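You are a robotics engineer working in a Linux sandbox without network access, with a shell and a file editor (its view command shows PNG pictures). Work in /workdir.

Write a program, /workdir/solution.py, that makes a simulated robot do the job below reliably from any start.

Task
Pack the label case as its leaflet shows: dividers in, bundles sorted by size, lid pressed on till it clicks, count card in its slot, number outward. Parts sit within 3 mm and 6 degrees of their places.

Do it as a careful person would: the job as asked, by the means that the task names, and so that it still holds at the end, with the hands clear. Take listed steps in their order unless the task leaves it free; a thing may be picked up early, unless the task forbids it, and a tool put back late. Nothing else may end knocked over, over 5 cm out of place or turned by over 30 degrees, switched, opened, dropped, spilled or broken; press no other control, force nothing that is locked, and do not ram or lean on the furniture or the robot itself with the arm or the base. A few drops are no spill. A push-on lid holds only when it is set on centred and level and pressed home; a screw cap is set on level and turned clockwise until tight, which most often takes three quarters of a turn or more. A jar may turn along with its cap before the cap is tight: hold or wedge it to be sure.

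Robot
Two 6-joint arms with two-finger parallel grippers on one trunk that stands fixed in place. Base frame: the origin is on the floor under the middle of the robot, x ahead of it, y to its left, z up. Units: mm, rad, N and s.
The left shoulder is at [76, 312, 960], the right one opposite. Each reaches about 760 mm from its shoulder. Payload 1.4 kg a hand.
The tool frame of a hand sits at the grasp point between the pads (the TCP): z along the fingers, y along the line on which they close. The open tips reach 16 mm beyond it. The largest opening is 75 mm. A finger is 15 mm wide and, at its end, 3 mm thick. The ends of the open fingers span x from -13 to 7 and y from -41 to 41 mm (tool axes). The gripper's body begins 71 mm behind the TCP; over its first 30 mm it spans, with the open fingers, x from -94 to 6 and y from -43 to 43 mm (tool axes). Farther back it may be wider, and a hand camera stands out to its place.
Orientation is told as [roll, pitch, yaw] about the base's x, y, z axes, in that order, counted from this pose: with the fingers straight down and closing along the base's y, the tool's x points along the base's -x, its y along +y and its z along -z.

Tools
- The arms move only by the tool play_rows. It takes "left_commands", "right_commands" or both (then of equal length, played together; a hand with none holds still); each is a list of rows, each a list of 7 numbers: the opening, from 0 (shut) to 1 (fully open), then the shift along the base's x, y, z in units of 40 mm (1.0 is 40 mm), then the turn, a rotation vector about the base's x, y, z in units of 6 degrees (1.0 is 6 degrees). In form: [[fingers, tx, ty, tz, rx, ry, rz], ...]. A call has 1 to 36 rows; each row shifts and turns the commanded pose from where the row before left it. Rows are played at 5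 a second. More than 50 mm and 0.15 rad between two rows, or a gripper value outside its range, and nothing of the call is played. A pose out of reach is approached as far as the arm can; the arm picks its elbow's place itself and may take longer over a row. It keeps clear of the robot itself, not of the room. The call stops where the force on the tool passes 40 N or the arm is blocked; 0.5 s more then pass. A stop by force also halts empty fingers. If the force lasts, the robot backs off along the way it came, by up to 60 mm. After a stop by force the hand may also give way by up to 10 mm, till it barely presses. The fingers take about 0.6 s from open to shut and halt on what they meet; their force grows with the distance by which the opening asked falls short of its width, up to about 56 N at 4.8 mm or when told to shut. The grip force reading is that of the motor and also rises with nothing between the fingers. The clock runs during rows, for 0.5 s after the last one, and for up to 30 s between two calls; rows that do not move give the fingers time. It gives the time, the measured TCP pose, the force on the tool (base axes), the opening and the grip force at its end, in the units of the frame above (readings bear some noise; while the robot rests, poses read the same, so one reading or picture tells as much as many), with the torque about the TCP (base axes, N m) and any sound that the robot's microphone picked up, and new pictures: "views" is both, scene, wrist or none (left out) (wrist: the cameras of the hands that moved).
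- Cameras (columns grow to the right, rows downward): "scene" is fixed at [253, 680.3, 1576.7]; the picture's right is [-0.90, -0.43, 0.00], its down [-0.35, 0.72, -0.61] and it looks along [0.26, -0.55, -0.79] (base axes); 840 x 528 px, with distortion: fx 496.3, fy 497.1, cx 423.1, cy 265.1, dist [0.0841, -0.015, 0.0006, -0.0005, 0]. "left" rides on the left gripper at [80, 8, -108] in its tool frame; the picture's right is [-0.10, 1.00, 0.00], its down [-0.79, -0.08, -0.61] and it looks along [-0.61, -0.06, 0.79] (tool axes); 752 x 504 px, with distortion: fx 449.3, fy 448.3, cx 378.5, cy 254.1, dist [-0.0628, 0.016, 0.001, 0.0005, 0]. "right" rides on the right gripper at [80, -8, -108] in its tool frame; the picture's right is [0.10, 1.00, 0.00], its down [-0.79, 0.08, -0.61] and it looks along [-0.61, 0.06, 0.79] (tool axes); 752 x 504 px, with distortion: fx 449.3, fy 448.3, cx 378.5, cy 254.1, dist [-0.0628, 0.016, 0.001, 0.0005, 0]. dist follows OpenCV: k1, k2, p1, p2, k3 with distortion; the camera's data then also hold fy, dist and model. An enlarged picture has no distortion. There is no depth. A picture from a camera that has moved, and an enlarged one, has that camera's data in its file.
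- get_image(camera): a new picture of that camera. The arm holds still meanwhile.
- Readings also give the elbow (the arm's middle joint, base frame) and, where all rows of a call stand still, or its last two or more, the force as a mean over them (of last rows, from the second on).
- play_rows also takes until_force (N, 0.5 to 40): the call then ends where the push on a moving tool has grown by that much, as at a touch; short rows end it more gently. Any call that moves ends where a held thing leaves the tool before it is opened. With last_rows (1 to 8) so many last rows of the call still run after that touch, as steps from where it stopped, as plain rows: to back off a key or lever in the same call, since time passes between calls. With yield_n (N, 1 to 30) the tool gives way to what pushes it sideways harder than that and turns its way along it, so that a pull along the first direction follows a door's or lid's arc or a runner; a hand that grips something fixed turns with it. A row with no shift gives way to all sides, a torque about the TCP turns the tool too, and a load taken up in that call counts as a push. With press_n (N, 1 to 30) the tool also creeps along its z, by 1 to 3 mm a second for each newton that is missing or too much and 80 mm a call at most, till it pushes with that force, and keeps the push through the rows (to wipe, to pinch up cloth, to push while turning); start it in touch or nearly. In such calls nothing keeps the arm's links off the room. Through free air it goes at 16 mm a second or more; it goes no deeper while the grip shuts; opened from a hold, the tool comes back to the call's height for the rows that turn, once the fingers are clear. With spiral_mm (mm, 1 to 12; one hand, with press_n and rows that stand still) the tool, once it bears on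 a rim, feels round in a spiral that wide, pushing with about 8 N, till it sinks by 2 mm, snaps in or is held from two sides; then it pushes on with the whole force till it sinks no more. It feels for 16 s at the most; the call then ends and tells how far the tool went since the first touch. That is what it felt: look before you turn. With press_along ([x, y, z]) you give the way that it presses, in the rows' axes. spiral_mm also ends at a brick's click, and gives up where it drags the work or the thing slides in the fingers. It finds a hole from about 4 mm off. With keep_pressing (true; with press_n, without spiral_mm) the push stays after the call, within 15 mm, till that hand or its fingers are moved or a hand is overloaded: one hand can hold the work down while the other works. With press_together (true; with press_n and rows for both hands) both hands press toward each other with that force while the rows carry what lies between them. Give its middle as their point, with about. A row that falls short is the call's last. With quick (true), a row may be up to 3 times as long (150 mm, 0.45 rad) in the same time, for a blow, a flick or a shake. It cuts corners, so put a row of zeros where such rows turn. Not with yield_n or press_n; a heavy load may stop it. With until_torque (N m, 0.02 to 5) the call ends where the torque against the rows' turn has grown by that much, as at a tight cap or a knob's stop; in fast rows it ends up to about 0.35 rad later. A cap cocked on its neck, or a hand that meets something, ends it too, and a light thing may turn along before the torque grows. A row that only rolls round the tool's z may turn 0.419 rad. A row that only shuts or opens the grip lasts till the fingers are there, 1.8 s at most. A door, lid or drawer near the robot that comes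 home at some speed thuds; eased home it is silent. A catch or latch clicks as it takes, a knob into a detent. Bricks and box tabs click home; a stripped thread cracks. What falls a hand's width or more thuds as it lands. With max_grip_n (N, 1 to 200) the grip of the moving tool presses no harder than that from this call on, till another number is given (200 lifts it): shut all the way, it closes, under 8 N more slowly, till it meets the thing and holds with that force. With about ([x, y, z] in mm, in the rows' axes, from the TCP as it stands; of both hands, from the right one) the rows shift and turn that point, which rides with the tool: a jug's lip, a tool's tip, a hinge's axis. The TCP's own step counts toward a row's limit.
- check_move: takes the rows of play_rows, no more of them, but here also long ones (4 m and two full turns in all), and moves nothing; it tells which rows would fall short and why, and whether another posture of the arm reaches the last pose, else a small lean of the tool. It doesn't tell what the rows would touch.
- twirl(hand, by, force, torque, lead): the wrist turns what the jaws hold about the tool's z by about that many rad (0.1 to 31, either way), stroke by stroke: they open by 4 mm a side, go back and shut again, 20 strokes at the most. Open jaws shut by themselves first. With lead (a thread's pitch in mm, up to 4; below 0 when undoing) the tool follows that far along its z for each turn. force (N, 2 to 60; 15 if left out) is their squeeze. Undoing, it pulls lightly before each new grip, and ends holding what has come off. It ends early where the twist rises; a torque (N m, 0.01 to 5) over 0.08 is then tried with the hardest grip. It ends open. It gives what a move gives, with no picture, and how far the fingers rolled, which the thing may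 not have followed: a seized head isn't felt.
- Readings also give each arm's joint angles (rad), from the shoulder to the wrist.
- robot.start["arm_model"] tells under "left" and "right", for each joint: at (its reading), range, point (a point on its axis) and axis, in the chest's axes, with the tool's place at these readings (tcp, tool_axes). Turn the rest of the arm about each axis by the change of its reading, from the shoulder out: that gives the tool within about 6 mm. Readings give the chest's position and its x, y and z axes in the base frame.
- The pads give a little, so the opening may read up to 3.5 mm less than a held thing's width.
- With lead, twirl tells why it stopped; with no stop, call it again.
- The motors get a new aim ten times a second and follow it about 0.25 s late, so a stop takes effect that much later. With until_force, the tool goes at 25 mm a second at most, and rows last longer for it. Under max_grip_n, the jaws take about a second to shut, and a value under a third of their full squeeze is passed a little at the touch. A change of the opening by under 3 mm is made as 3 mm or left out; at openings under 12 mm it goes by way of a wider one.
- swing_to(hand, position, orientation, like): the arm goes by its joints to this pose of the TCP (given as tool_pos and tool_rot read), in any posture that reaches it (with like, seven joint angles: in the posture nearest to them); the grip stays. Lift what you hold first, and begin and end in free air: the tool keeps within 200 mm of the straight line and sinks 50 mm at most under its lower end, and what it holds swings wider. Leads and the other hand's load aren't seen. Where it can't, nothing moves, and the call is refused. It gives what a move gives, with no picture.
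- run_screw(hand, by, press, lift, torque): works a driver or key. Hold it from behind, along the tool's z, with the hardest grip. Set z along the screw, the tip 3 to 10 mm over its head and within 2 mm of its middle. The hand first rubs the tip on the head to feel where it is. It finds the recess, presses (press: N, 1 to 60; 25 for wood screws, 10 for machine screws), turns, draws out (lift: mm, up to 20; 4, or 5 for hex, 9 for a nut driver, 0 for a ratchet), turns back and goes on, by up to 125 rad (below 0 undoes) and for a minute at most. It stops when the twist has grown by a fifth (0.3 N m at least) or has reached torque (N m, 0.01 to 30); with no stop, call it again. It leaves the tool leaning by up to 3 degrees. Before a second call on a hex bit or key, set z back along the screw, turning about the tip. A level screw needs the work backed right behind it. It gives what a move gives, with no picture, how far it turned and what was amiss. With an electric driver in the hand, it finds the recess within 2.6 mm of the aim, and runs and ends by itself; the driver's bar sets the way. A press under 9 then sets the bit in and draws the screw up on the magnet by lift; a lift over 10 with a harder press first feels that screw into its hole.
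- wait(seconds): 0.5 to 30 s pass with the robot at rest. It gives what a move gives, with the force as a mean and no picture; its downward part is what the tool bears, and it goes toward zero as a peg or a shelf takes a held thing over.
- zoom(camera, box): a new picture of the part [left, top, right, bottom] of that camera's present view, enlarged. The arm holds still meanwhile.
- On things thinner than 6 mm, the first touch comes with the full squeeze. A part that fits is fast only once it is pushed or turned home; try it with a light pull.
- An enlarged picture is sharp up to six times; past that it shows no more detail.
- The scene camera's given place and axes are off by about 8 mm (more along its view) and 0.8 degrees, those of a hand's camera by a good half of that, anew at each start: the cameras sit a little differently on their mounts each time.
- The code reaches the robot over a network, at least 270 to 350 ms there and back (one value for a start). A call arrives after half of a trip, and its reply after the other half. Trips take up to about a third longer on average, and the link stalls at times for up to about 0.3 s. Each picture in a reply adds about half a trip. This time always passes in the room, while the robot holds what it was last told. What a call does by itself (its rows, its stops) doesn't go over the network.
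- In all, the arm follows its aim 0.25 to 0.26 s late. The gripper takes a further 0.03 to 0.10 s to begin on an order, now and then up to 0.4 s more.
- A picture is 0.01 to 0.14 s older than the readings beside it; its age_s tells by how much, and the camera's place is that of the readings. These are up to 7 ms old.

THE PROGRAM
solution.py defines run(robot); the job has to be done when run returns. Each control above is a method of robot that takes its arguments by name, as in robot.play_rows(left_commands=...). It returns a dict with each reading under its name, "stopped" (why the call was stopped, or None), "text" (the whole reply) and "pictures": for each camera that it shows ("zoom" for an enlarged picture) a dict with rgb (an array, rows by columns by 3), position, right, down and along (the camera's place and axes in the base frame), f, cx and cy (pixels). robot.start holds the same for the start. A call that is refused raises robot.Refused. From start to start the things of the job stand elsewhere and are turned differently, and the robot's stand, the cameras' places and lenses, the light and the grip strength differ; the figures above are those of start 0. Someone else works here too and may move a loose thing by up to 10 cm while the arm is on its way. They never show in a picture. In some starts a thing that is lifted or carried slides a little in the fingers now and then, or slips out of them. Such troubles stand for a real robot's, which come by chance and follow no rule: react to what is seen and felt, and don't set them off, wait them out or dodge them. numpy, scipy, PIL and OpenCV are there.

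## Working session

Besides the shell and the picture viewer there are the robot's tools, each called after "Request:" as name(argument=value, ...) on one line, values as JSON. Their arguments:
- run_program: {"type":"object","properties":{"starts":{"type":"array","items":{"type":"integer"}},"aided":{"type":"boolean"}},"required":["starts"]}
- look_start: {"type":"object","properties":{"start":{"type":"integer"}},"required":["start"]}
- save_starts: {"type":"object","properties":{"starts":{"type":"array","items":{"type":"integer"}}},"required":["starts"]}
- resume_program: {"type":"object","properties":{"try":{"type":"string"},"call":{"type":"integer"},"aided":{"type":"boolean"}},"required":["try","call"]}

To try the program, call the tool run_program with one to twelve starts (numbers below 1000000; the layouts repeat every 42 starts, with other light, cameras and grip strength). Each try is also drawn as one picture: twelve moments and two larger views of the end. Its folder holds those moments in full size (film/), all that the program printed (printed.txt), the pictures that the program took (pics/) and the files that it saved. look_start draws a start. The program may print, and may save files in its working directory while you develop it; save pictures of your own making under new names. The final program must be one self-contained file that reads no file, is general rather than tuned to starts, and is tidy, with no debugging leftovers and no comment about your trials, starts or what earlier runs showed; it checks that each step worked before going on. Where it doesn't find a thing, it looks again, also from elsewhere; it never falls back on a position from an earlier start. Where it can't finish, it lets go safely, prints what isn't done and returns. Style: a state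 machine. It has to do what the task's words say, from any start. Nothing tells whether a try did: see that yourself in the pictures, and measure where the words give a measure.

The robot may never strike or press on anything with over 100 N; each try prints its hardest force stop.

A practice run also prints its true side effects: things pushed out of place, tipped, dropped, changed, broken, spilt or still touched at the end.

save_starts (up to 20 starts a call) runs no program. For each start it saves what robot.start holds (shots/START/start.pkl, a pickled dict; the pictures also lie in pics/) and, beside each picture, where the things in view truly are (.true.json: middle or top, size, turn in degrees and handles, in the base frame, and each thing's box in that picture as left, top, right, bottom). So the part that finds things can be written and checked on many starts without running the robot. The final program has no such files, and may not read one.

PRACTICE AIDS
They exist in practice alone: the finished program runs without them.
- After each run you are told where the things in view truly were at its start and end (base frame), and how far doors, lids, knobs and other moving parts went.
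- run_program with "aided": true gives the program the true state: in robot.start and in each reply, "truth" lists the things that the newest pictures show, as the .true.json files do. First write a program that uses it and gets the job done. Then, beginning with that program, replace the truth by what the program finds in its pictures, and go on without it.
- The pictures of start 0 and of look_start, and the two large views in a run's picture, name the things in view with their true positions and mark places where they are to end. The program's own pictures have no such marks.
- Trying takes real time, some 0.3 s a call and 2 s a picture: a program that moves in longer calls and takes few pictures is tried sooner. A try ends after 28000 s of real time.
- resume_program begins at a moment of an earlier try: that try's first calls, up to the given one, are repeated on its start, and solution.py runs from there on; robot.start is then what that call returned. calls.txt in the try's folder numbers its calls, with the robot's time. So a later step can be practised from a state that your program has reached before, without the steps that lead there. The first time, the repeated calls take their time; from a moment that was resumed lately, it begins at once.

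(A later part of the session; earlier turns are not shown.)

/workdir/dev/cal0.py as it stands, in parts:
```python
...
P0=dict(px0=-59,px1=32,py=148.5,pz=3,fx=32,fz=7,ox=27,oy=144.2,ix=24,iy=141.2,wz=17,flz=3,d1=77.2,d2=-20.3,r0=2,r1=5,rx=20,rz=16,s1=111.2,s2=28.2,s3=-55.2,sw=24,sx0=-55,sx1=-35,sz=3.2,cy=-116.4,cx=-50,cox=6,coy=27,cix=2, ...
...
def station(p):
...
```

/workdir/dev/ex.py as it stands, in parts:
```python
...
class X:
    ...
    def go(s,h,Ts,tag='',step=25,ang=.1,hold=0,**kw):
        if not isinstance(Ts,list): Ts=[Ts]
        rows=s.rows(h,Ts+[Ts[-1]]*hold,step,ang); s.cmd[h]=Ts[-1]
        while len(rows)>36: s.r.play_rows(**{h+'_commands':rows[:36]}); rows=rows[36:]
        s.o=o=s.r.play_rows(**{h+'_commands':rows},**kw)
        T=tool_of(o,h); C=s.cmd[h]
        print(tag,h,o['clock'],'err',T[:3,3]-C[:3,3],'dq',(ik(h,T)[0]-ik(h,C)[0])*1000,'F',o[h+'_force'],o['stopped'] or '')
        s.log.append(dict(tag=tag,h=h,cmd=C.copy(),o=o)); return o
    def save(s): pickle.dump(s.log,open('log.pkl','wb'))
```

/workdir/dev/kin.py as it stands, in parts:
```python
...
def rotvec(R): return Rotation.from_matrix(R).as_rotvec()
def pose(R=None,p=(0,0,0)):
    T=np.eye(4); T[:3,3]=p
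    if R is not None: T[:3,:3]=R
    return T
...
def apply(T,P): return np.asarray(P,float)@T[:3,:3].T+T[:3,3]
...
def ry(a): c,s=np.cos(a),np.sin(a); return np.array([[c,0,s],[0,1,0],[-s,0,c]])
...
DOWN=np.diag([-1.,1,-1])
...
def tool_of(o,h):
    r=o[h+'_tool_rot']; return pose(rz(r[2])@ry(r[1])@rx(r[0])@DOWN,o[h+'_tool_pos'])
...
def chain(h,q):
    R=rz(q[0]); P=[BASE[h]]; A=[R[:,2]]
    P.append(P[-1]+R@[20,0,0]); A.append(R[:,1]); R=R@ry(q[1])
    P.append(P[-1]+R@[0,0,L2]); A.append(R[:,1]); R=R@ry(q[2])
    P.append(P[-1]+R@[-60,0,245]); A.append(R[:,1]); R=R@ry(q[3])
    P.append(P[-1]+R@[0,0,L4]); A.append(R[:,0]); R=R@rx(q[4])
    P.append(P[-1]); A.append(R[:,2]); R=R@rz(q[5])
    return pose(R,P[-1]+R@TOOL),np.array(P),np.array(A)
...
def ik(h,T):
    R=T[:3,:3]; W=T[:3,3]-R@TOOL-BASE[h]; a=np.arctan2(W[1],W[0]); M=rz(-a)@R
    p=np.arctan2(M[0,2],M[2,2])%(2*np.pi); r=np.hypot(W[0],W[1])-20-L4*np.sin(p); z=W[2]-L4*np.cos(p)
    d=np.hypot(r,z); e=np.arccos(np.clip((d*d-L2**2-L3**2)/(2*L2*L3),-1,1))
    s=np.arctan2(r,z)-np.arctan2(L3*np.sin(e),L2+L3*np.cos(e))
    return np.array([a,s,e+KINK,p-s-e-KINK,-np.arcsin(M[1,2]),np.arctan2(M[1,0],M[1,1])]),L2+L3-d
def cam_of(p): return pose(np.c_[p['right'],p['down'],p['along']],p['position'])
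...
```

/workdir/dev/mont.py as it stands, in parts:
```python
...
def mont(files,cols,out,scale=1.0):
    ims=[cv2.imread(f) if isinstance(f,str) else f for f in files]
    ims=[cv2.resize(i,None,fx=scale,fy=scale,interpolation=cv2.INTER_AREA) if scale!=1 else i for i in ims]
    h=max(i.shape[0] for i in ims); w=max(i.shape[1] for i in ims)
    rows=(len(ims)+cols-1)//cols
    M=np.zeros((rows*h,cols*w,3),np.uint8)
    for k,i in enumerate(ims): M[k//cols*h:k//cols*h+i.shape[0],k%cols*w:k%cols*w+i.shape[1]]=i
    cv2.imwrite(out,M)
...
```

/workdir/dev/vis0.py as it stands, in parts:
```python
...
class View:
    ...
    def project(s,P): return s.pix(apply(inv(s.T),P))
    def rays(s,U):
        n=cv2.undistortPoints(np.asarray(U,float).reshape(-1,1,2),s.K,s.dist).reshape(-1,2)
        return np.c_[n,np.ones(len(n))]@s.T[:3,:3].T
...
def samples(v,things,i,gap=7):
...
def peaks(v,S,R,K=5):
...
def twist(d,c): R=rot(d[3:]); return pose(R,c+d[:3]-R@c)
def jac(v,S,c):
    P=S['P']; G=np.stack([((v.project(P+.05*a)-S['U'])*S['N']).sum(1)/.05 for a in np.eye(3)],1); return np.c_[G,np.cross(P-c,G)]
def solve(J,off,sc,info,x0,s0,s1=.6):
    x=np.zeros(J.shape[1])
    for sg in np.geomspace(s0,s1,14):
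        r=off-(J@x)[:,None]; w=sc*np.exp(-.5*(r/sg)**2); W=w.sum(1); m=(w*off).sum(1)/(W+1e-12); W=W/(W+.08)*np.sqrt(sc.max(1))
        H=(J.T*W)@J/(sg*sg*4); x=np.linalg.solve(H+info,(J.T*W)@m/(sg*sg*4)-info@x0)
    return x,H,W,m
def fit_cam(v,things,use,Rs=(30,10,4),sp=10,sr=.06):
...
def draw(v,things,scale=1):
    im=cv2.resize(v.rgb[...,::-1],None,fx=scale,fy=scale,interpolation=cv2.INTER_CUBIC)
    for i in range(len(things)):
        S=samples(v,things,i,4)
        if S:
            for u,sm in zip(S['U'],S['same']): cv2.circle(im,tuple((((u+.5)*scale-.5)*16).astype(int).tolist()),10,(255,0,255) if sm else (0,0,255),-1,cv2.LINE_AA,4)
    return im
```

View /workdir/pics/m1.png

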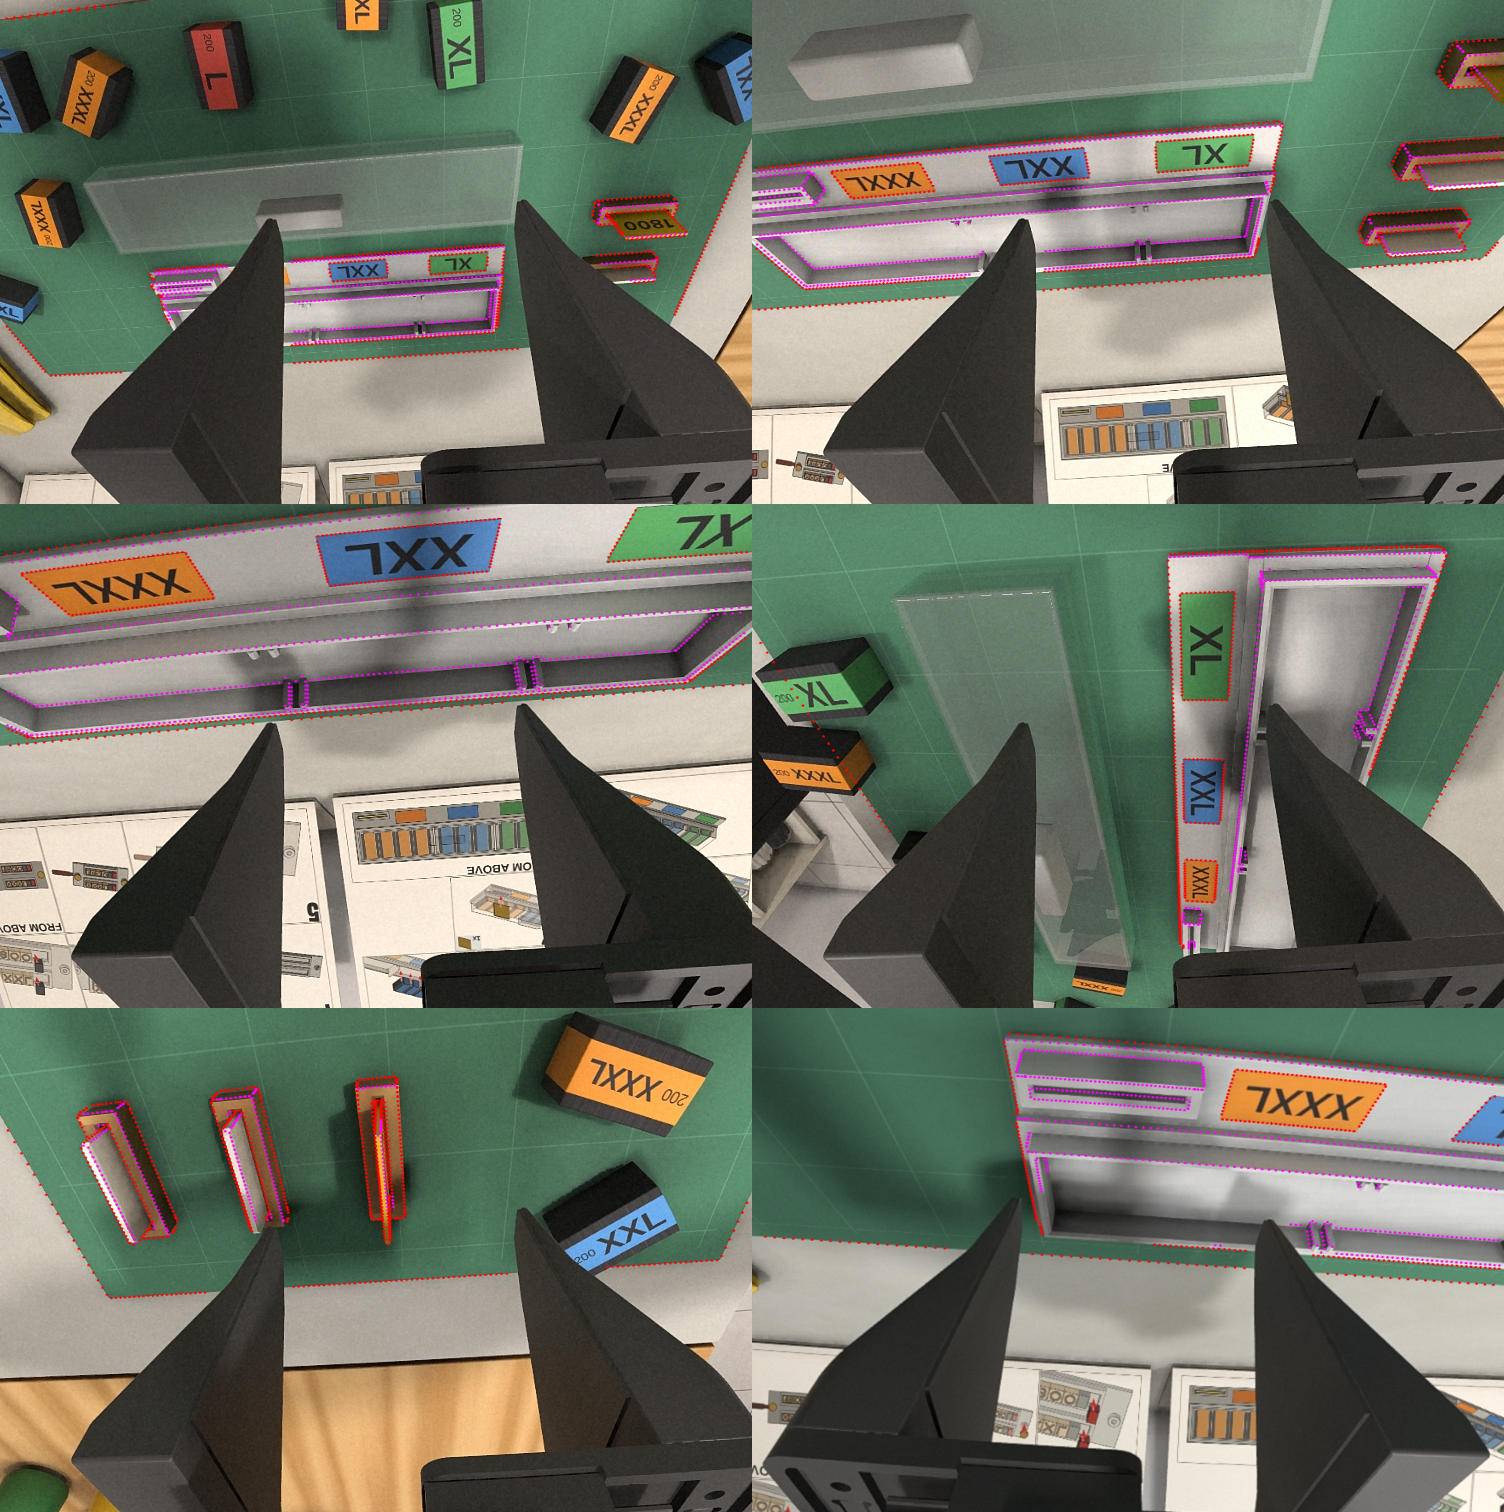

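```bash
cd /workdir && cat > dev/cal1.py <<'E'
from cal0 import *
import json,glob
def load(f):
    p=json.load(open(f[:-4]+'.json')); p['rgb']=cv2.imread(f)[...,::-1]; return View(p)
if __name__=='__main__':
    V=[v for v in pickle.load(open('dev/V.pkl','rb')) if v.meta['q']>.6 and v.meta['tag'][0]=='p']
    th=[(station(P0),np.eye(4))]; Z=[]
    for run,b,first,ids in (('006_start2',(535,-100),8,(9,10,11,12)),('006_start12',(585,50),8,(9,10,11,12)),('005_start41',(435,-50),2,(3,4,5))):
        v=load(f'runs/{run}/pics/{first:03d}_zoom.png'); v.T=pose(p=[-b[0]-92,-b[1],-740])@v.T
        print(run,fit_cam(v,th,[0],(60,30,10,4),10,.02)[0]); Z.append(v)
        for i in ids:
            w=load(f'runs/{run}/pics/{i:03d}_zoom.png'); w.T=v.T.copy(); fit_cam(w,th,[0],(10,4),3,.01); Z.append(w)
    V+=Z
    p=dict(P0); keys=list(p); n=len(keys)
    for it,R in enumerate((7,6,5,4,3,3)):
        sh=station(p); dE=np.array([(station({**p,k:p[k]+.01}).edges-sh.edges)/.01 for k in keys]); th=[(sh,np.eye(4))]
        A=np.eye(n)*.5; g=np.zeros(n); rms=[]
        for v in V:
            fit_cam(v,th,[0],(R,)); S=samples(v,th,0,4); off,sc=peaks(v,S,R); w=sc*np.exp(-.5*(off/(R*.4))**2); j=w.argmax(1); m=off[np.arange(len(j)),j]; W=w.max(1)
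            J=jac(v,S,v.T[:3,3]); dP=dE[:,S['e'],0]*(1-S['f'])[:,None]+dE[:,S['e'],1]*S['f'][:,None]; Jp=(dP*J[:,:3]).sum(2).T
            Hc=(J.T*W)@J+np.diag([.01]*3+[100]*3); B=(Jp.T*W)@J; Hi=np.linalg.inv(Hc)
            A+=(Jp.T*W)@Jp-B@Hi@B.T; g+=(Jp.T*W)@m-B@Hi@((J.T*W)@m); rms.append(np.sqrt((W*m*m).sum()/W.sum()))
        d=np.linalg.solve(A,g); p={k:p[k]+x for k,x in zip(keys,d)}; print(it,np.mean(rms))
    print('P1=dict('+','.join(f'{k}={p[k]:.2f}' for k in keys)+')')
    pickle.dump((p,Z),open('dev/P1.pkl','wb'))
    a=Z[2]; b=Z[-3]; c=Z[4]; d=Z[-2]
    def crop(v,P,r=50,k=5):
        u=v.project(np.array(P,float)).astype(int); im=draw(v,th,k); u=np.clip(u,r,[v.w-r,v.h-r]); return im[(u[1]-r)*k:(u[1]+r)*k,(u[0]-r)*k:(u[0]+r)*k]
    mont([crop(a,[22,77,12]),crop(b,[22,-20,12]),crop(c,[-32,266,15]),crop(d,[-50,-138,12]),crop(d,[-28,-144,10]),crop(c,[-87,266,15])],3,'pics/m1.png')
E
time python3 dev/cal1.py
```

```text
006_start2 0.7457627118644068
006_start12 0.774281805745554Traceback (most recent call last):
  File "/workdir/dev/cal1.py", line 12, in <module>
    w=load(f'runs/{run}/pics/{i:03d}_zoom.png'); w.T=v.T.copy(); fit_cam(w,th,[0],(10,4),3,.01); Z.append(w)
  File "/workdir/dev/cal1.py", line 4, in load
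    p=json.load(open(f[:-4]+'.json')); p['rgb']=cv2.imread(f)[...,::-1]; return View(p)
                ~~~~^^^^^^^^^^^^^^^^
FileNotFoundError: [Errno 2] No such file or directory: 'runs/006_start12/pics/012_zoom.json'

real	0m2.098s
user	0m1.914s
sys	0m0.314s
```

View /workdir/pics/m1.png

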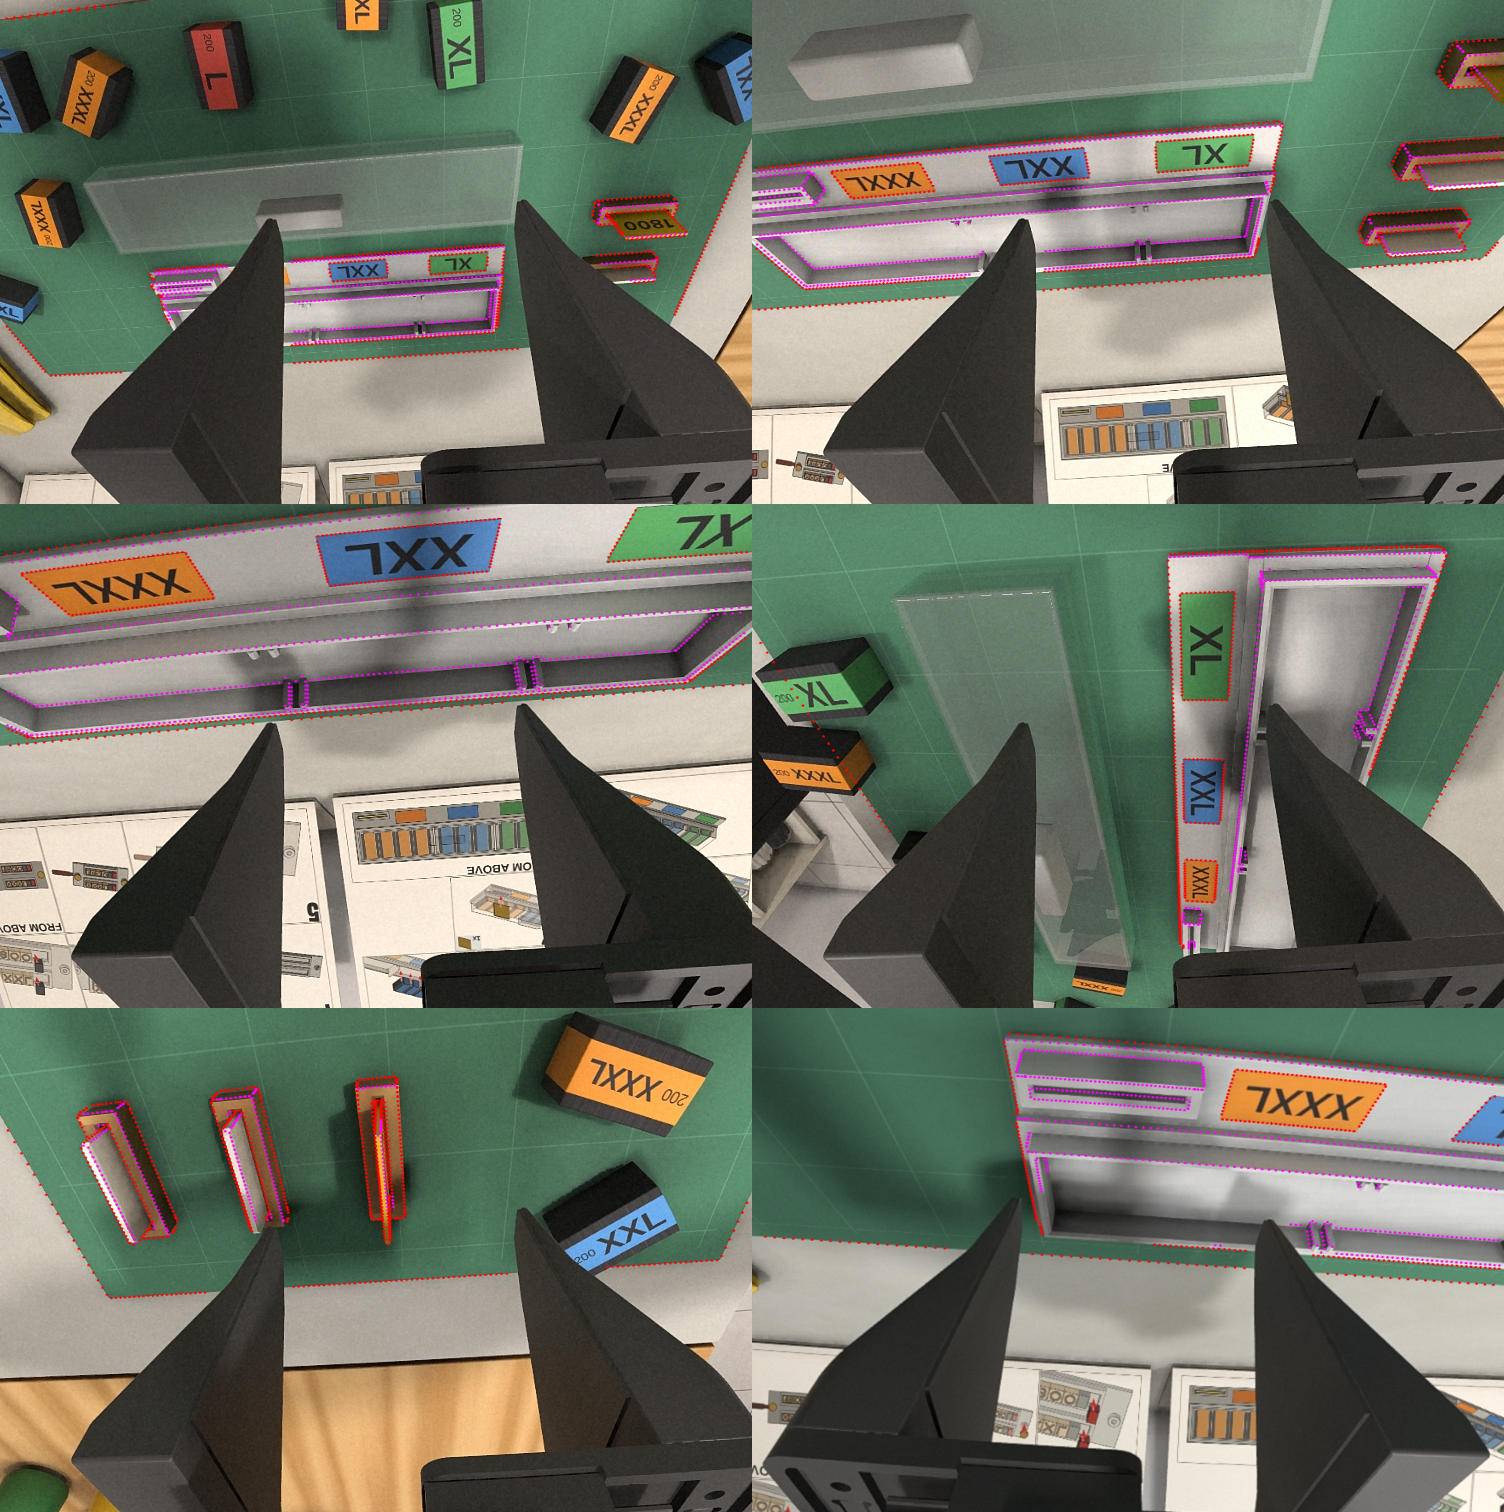

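```bash
cd /workdir && rm -f pics/m1.png && sed -i "s|load(f'runs/{run}/pics/{first:03d}_zoom.png')|load(sorted(glob.glob(f'runs/{run}/pics/*zoom.png'))[first-1])|; s|load(f'runs/{run}/pics/{i:03d}_zoom.png')|load(sorted(glob.glob(f'runs/{run}/pics/*zoom.png'))[i-1])|; s/r=50,k=5/r=50,k=4/" dev/cal1.py && time python3 dev/cal1.py
```

```text
006_start2 0.7457627118644068
006_start12 0.774281805745554
005_start41 0.773841961852861
0 0.8940286059954762
1 0.6259149179845445
2 0.5603426808313733
3 0.48923873865019313
4 0.4097881307663526
5 0.40271715579912376
P1=dict(px0=-59.92,px1=31.28,py=148.51,pz=3.38,fx=31.77,fz=7.13,ox=26.90,oy=143.72,ix=23.43,iy=141.56,wz=16.50,flz=3.00,d1=76.81,d2=-20.25,r0=1.79,r1=5.00,rx=19.77,rz=15.87,s1=111.08,s2=28.23,s3=-55.19,sw=24.12,sx0=-56.02,sx1=-35.74,sz=3.20,cy=-116.55,cx=-50.78,cox=6.11,coy=27.10,cix=2.47,ciy=23.95,cz=14.50,hx=-32.65,hox=8.01,hoy=29.12,hix=2.07,hiy=25.64,hz=11.10,kox=8.05,koy=29.09,kix=2.40,kiy=25.64)
real	0m26.441s
user	0m46.663s
sys	0m1.165s
```

View /workdir/pics/m1.png

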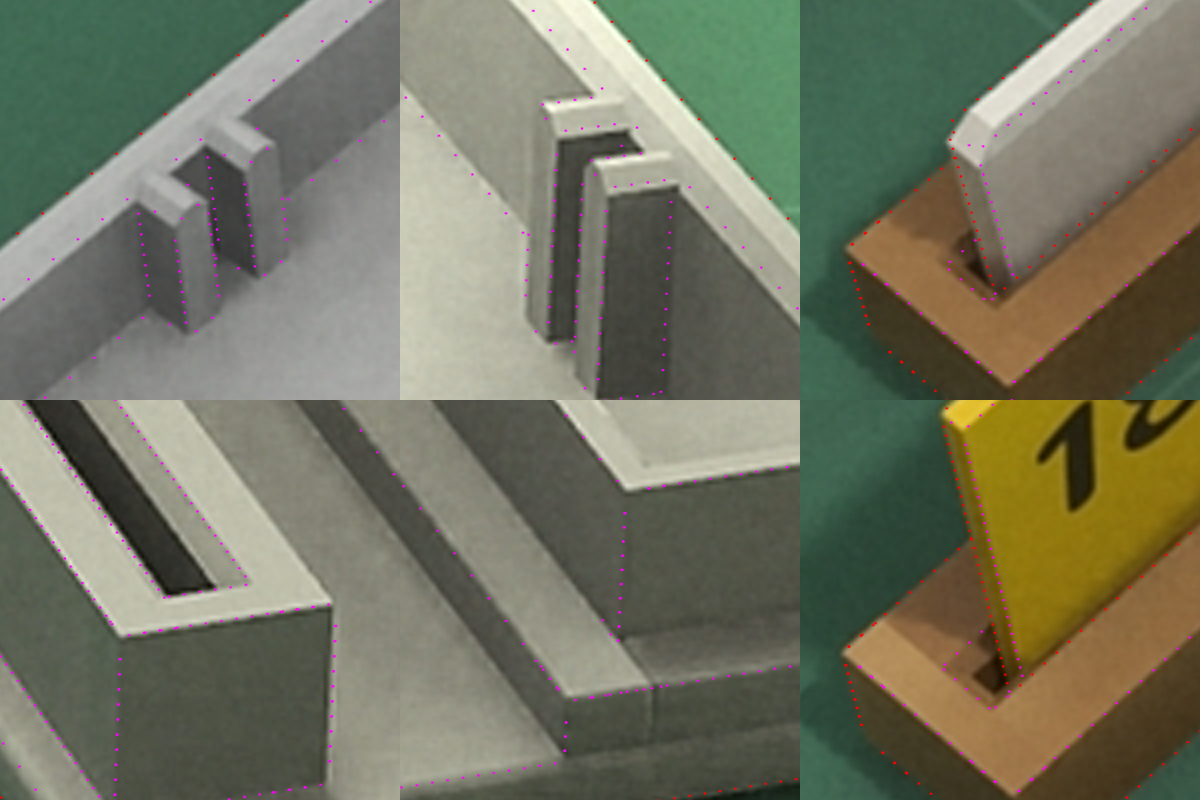

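```bash
cd /workdir && cat > dev/cal2.py <<'E'
from cal1 import *
from scipy.optimize import least_squares
p,Z=pickle.load(open('dev/P1.pkl','rb')); th=[(station(p),np.eye(4))]; v=Z[-2]
S=samples(v,th,0,4); m=(abs(S['P'][:,2]-p['wz'])<.01)&(S['P'][:,1]<-140); print(m.sum(),S['U'][m][:5])
V=[v for v in pickle.load(open('dev/V.pkl','rb')) if v.meta['q']>.6]
for v in V: q,_=fit_cam(v,th,[0],(6,3,3))
pickle.dump(V,open('dev/V2.pkl','wb'))
def torque(h,q):
    T,P,A=chain(h,q); pts=[(P[1]+P[2])/2,(P[2]+P[3])/2,P[4],apply(T,[-44,0,-100])]; ms=[1.4,1.0,.8,.7]; first=[1,2,3,5]
    return np.array([sum(m*np.cross(c-P[j],[0,0,-9.81e-3])@A[j] for c,m,f in zip(pts,ms,first) if f>=j) for j in range(6)])
for s,h in((1,'left'),(1,'right'),(3,'left'),(3,'right')):
    W=[v for v in V if v.meta['s']==s and v.meta['h']==h and v.meta['tag'][0]=='p']
    M=np.mean([inv(v.meta['W']@v.meta['tool'])@v.T0 for v in W],0); u,_,w=np.linalg.svd(M[:3,:3]); M[:3,:3]=u@w
    if s==1: print(M[:3].round(4).tolist())
    Q=[ik(h,inv(v.meta['W'])@v.T0@inv(M))[0] for v in W]; TQ=[torque(h,q) for q in Q]
    def res(x,raw=False):
        r=[]
        for v,q,t in zip(W,Q,TQ):
            T=v.meta['W']@twist(x[18:24],BASE[h])@fk(h,q+x[:6]+x[6:12]*t); d=inv(T)@v.T@inv(twist(x[12:18],M[:3,3])@M)
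            r.append(np.r_[T[:3,:3]@d[:3,3],np.degrees(T[:3,:3]@rotvec(d[:3,:3]))])
        r=np.array(r)
        return r if raw else np.r_[(r/[.7,.7,.7,.15,.15,.15]).ravel(),x[:6]/.04,x[6:12]/.01,x[12:15]/3,x[15:18]/.008,x[18:21]/1,x[21:]/.005]
    x=least_squares(res,np.zeros(24),x_scale='jac').x
    print(s,h,'off',np.degrees(x[:6]),'flex',x[6:12]*1e3,'\n mount',x[12:15],np.degrees(x[15:18]),'base',x[18:21],np.degrees(x[21:])); r=res(x,True); print(' rms',r.std(0))
    if (s,h)==(1,'right'): print(r)
E
python3 dev/cal2.py
```

```text
82 [[438.59 313.17]
 [442.86 318.62]
 [457.57 319.43]
 [452.55 320.19]
 [447.52 320.96]]
[[-0.0972, -0.7873, -0.6089, 79.7049], [0.9953, -0.0775, -0.0587, 7.7681], [-0.001, -0.6117, 0.7911, -107.6059]]
1 left off [-0.22 -0.49  0.57 -0.43 -0.54 -1.18] flex [0.   0.67 0.25 4.21 2.98 0.  ] 
 mount [-0.62 -4.43  3.72] [0.1  0.36 0.17] base [ 0.28 -0.35 -0.08] [ 0.29 -0.37 -0.  ]
 rms [0.51 0.61 0.36 0.06 0.05 0.11]
[[0.0976, -0.7869, -0.6093, 79.5094], [0.9952, 0.0769, 0.0601, -8.3048], [-0.0004, -0.6122, 0.7907, -108.3915]]
1 right off [-0.64  1.19 -0.11  1.79 -0.63  0.98] flex [ 0.    0.05 -1.22  3.39 11.15 -0.  ] 
 mount [-3.38 -2.84  3.78] [-0.13 -0.11  0.2 ] base [ 4.1   0.09 -0.77] [-0.25 -0.76 -0.01]
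 rms [0.71 0.67 0.45 0.07 0.09 0.1 ]
[[-0.67 -0.2  -0.05  0.05 -0.1   0.11]
 [ 0.34 -0.85 -0.19 -0.13 -0.03 -0.06]
 [ 0.29 -0.13 -0.1  -0.02  0.06 -0.09]
 [ 0.41  0.35 -0.09  0.11  0.06  0.02]
 [-0.55  1.58 -0.5  -0.04  0.07  0.19]
 [ 0.91  0.29 -0.37  0.01  0.08 -0.04]
 [-1.14  0.27  0.42 -0.08  0.03  0.11]
 [ 1.47  0.33  0.43 -0.06  0.09 -0.02]
 [ 0.76 -0.52 -0.47  0.04 -0.24 -0.1 ]
 [-0.67 -0.58 -0.85  0.08 -0.02  0.11]
 [ 0.62 -1.05  0.08 -0.08 -0.09 -0.13]
 [-0.05  0.66  0.62  0.12  0.08 -0.06]
 [ 0.29 -0.11  0.69  0.02  0.09  0.01]]
3 left off [-0.55 -3.07 -0.04 -4.96 -0.41  0.55] flex [ 0.    0.8  14.21 -5.52  1.31 -0.  ] 
 mount [ 2.77  2.49 -5.47] [-0.3  -0.44 -0.1 ] base [-6.55  0.47 -0.52] [ 0.2  -0.12 -0.01]
 rms [0.86 1.36 0.54 0.16 0.1  0.11]
3 right off [ 0.54 -0.08 -0.04 -2.    0.65 -4.38] flex [ 0.   -0.03  4.25 -5.13 -0.3  -0.  ] 
 mount [-9.27  4.53 10.55] [ 0.38 -0.15 -0.38] base [-1.53 -0.3  -0.59] [-0.13  0.07  0.01]
 rms [0.52 1.03 0.65 0.08 0.18 0.23]
```

```bash
cd /workdir && rm -f pics/m1.png && cat > dev/f0.py <<'E'
from cal1 import *
V=[v for v in pickle.load(open('dev/V.pkl','rb')) if v.meta['tag'] in('p2','g0.35','g0') and v.meta['s']==1]
ims=[(255*(v.rgb[150:,:,::-1]/255.)**.55).astype(np.uint8) for v in V]
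mont([ims[i] for i in (0,3,1,4,2,5)],2,'pics/m1.png')
E
python3 dev/f0.py
```

```text
(no output)
```

View /workdir/pics/m1.png

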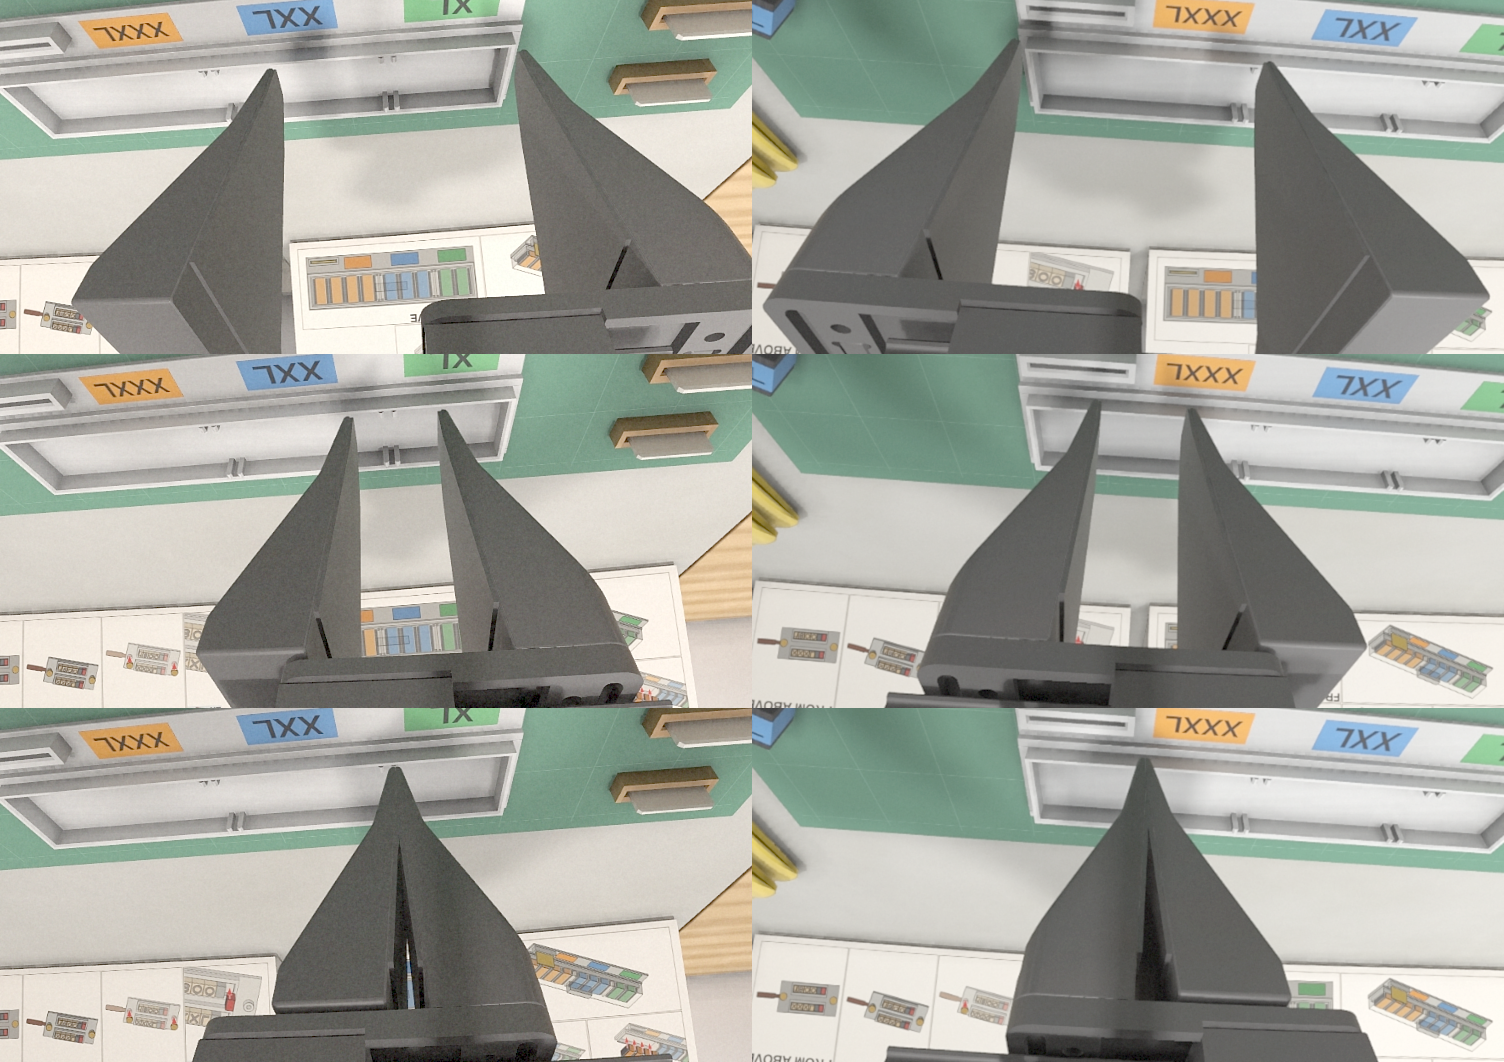

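```bash
cd /workdir && rm -f pics/m1.png && cat > dev/f1.py <<'E'
from cal1 import *
from scipy.optimize import least_squares
D=[pickle.load(open(f'shots/{s}/start.pkl','rb')) for s in range(44)]
M={}
for h in BASE:
    m=np.mean([inv(tool_of(d,h))@cam_of(d['pictures'][h]) for d in D],0); u,_,w=np.linalg.svd(m[:3,:3]); m[:3,:3]=u@w; M[h]=m; print(m[:3,3])
G={}
for s,d in enumerate(D):
    for h in BASE: G[s,h]=[(View(d['pictures'][h]),d[h+'_grip_width'])]
for v in pickle.load(open('dev/V.pkl','rb')):
    if v.meta['tag'][0]=='g' or v.meta['tag'] in('p2','p3','p4'): G[v.meta['s'],v.meta['h']].append((v,v.meta['g']))
v=G[1,'left'][0][0]; v.T=pose(p=[0,-4,3])@M['left']
def tri(a,b):
    r=v.rays([a])[0]; t=np.linspace(50,200,600)[:,None]; P=v.T[:3,3]+t*r; k=abs(v.project(P+[0,24.5,0])[:,0]-b).argmin(); return P[k]*[1,-1,1]-[0,37.5,0]
print([tri(a,b).round(1) for a,b in (((92,415),214),((231,274),325),((268,219),346),((275,219),352),((283,247),358),((283,310),360),((281,450),360))])
F=np.array([tri(a,b) for a,b in (((130,377),245),((190,316),293),((231,274),325),((248,248),335),((268,219),346),((275,219),352),((283,247),358),((283,310),360),((282,370),360),((281,430),360))])
def fs(v,g,F):
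    out=[]
    for sg in(-1,1):
        V=(F+[0,g/2,0])*[1,sg,1]; UV=v.project(V)
        for k in range(len(F)-1):
            if k>4 and g<40: continue
            n=max(3,int(np.linalg.norm(UV[k+1]-UV[k])/5)); f=(np.arange(n)+.5)/n
            if k==4: f=np.array([.4,.45,.5,.5,.55,.6])
            P=V[k]+f[:,None]*(V[k+1]-V[k]); t=UV[k+1]-UV[k]; t/=np.linalg.norm(t)
            if k==4: t=v.project(V[k]-[0,sg,0])-UV[k]; t/=np.linalg.norm(t)
            out.append(np.c_[P,np.tile([-sg*t[1],sg*t[0],k,sg],(len(f),1)),f])
    o=np.concatenate(out); return dict(P=o[:,:3],U=v.project(o[:,:3]),N=o[:,3:5],k=o[:,5].astype(int),sg=o[:,6],f=o[:,7],want=np.ones((len(o),3))*.25,same=np.zeros(len(o),bool))
X={k:np.zeros(6) for k in G}; X[1,'left'][:3]=[0,-4,3]; info=np.diag([1/9]*3+[1/.006**2]*3)
def Tm(k): return twist(X[k],M[k[1]][:3,3])@M[k[1]]
def fitm(k,Rs):
    for R in Rs:
        J=[];O=[];C=[];SS=[]
        for v,g in G[k]:
            v.T=Tm(k); S=fs(v,g,F); off,sc=peaks(v,S,R); J.append(jac(v,S,v.T[:3,3])); O.append(off); C.append(sc); SS.append(S)
        J=np.concatenate(J); x,H,W,m=solve(-J,np.concatenate(O),np.concatenate(C),info,X[k],R*.6,max(.7,R/6)); X[k]=X[k]+x
    return J,W,m+J@x,{a:np.concatenate([S[a] for S in SS]) for a in SS[0]}
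for it in range(14):
    keys=[k for k in G if len(G[k])>2] if it<5 else list(G); n=F.size; A=np.eye(n)*.3; g=np.zeros(n); rms=[]
    for k in keys:
        J,W,m,S=fitm(k,(60,40,20,10) if it in(0,5) else (10,) if it<3 else (6,4))
        rms.append((np.sqrt((W*m*m).sum()/W.sum()),(W>.4).mean()))
        if rms[-1][1]<.55: continue
        Jp=np.zeros((len(J),len(F),3)); Gy=J[:,:3]*np.c_[np.ones(len(J)),S['sg'],np.ones(len(J))]; i=np.arange(len(J))
        Jp[i,S['k']]=Gy*(1-S['f'])[:,None]; Jp[i,S['k']+1]=Gy*S['f'][:,None]; Jp=Jp.reshape(len(J),-1); J=-J
        Hi=np.linalg.inv((J.T*W)@J+info); B=(Jp.T*W)@J; A+=(Jp.T*W)@Jp-B@Hi@B.T; g+=(Jp.T*W)@m-B@Hi@((J.T*W)@m-info@X[k])
    F=F+np.linalg.solve(A,g).reshape(-1,3); rms=np.array(rms); print(it,rms.mean(0),rms[:,1].min())
print(F.round(2).tolist()); x=np.array(list(X.values())); print(x.mean(0),x.std(0)*[1,1,1,57,57,57],abs(x).max(0))
for k in((1,'left'),(1,'right'),(3,'left'),(3,'right')): print(k,X[k]*[1,1,1,57,57,57])
ims=[]
for k,i in(((1,'left'),1),((1,'right'),3),((7,'left'),0)):
    v,g=G[k][i]; v.T=Tm(k); im=cv2.resize(v.rgb[...,::-1],None,fx=4,fy=4,interpolation=cv2.INTER_CUBIC)
    for u in fs(v,g,F)['U']: cv2.circle(im,tuple(((u+.5)*4).astype(int).tolist()),2,(0,0,255),-1)
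    u=(v.project(F[4]+[0,g/2,0])*4).astype(int); ims.append(im[u[1]-40:u[1]+300,u[0]-130:u[0]+200])
mont(ims,3,'pics/m1.png')
E
time python3 dev/f1.py
```

```text
[  79.73    7.87 -107.58]
[  79.67   -7.84 -108.37]
[array([ 10.1,  20.5, -57.5]), array([  9.6,   3.6, -17.1]), array([ 7.1,  0.2, 12. ]), array([ 5.7, -1.3, 13.8]), array([-3.9, -2.1, 11.6]), array([-17.2,  -1.6,  -3.8]), array([-48. ,   1.3, -33.7])]
0 [1.35 0.79] 0.7710526315789473
1 [1.19 0.94] 0.9094017094017094
2 [0.81 0.96] 0.946284691136974
3 [0.5  0.89] 0.8548387096774194
4 [0.23 0.89] 0.8638790035587188
5 [0.36 0.88] 0.6222222222222222
6 [0.16 0.87] 0.6073298429319371
7 [0.15 0.87] 0.6073298429319371
8 [0.15 0.87] 0.5968586387434555
9 [0.15 0.87] 0.59375
10 [0.15 0.87] 0.5989583333333334
11 [0.15 0.87] 0.6030927835051546
12 [0.15 0.87] 0.5906735751295337
13 [0.15 0.87] 0.5948717948717949
[[6.04, 22.87, -49.0], [5.98, 13.22, -25.75], [5.88, 7.56, -11.94], [5.71, 6.13, -3.3], [5.91, 2.59, 15.5], [5.0, 0.15, 15.57], [-5.22, 0.04, 15.21], [-17.84, 0.05, 1.17], [-32.99, 1.1, -15.45], [-44.75, 1.91, -28.38]]
[ 0.01 -0.12  0.02 -0.   -0.   -0.  ] [4.26 2.75 5.31 0.2  0.21 0.2 ] [ 9.35  7.11 16.67  0.01  0.01  0.01]
(1, 'left') [-1.07 -6.33  3.67 -0.    0.53 -0.54]
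(1, 'right') [-3.93 -3.55  5.26 -0.04 -0.06 -0.19]
(3, 'left') [ 2.25  1.56 -5.82 -0.37 -0.15 -0.05]
(3, 'right') [-9.35  3.36 16.67  0.17  0.08 -0.21]
real	0m10.574s
user	0m11.776s
sys	0m0.898s
```

View /workdir/pics/m1.png

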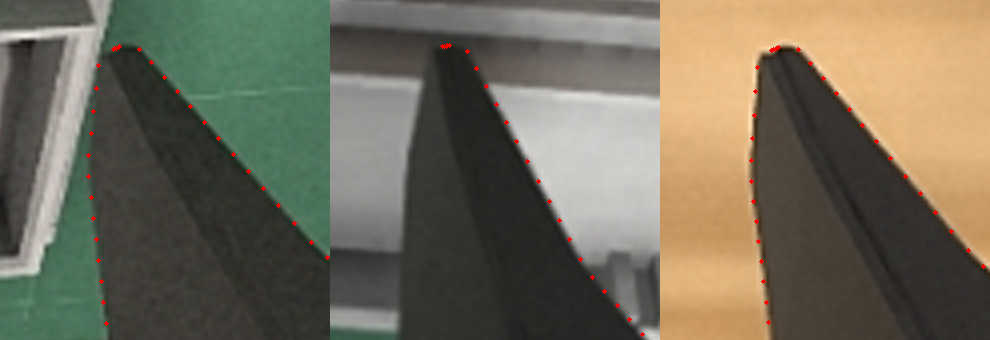

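```bash
cd /workdir && df -h . | tail -1 && cat > solution.py <<'E'
import sys; sys.path.insert(0,'/workdir/dev')
from ex import *
import contextlib
def run(robot):
  with open('out.txt','w') as f, contextlib.redirect_stdout(f):
    x=X(robot); t0=time.time(); print('t0',t0); h='left'
    st=robot.start
    b=[t for t in st['truth'] if t['name']=='count card'][0]['centre']
    b=np.array([b[0]-5,b[1]-245,740.]); rng=np.random.default_rng(1)
    for lean in range(10,60):
        T=pose(ry(-np.radians(lean))@DOWN,b+[70,77,65])
        if ik(h,T)[1]>12: break
    up=lambda z,y=0,xx=0: pose(p=[xx,y,z])@T
    x.go('right',pose(DOWN,[280,-430,950]),step=45)
    x.go(h,up(30),'go')
    def tiny(n): return [up(.02*((i+1)%2)) for i in range(n)]
    for rep in range(4):
        for name in ('fast','fast_tiny','slow','slow_tiny','until'):
            x.go(h,up(12,*rng.normal(0,4,2)),'off'); x.go(h,up(12),'top',views='wrist' if name=='slow' else 'none')
            if name=='fast': x.go(h,T,name,step=6)
            if name=='fast_tiny': x.go(h,[T]+tiny(8),name,step=6)
            if name=='slow': x.go(h,T,name,step=1.5,views='wrist')
            if name=='slow_tiny': x.go(h,[up(z) for z in (8,5,3,2,1.3,.8,.5,.3,.15,0)],name,step=6)
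            if name=='until': x.go(h,T,name,step=3,until_force=20)
    print(time.time()-t0)
    x.save()
E
```

```text
/dev/vda        252G  2.5G   79G   4% /
```

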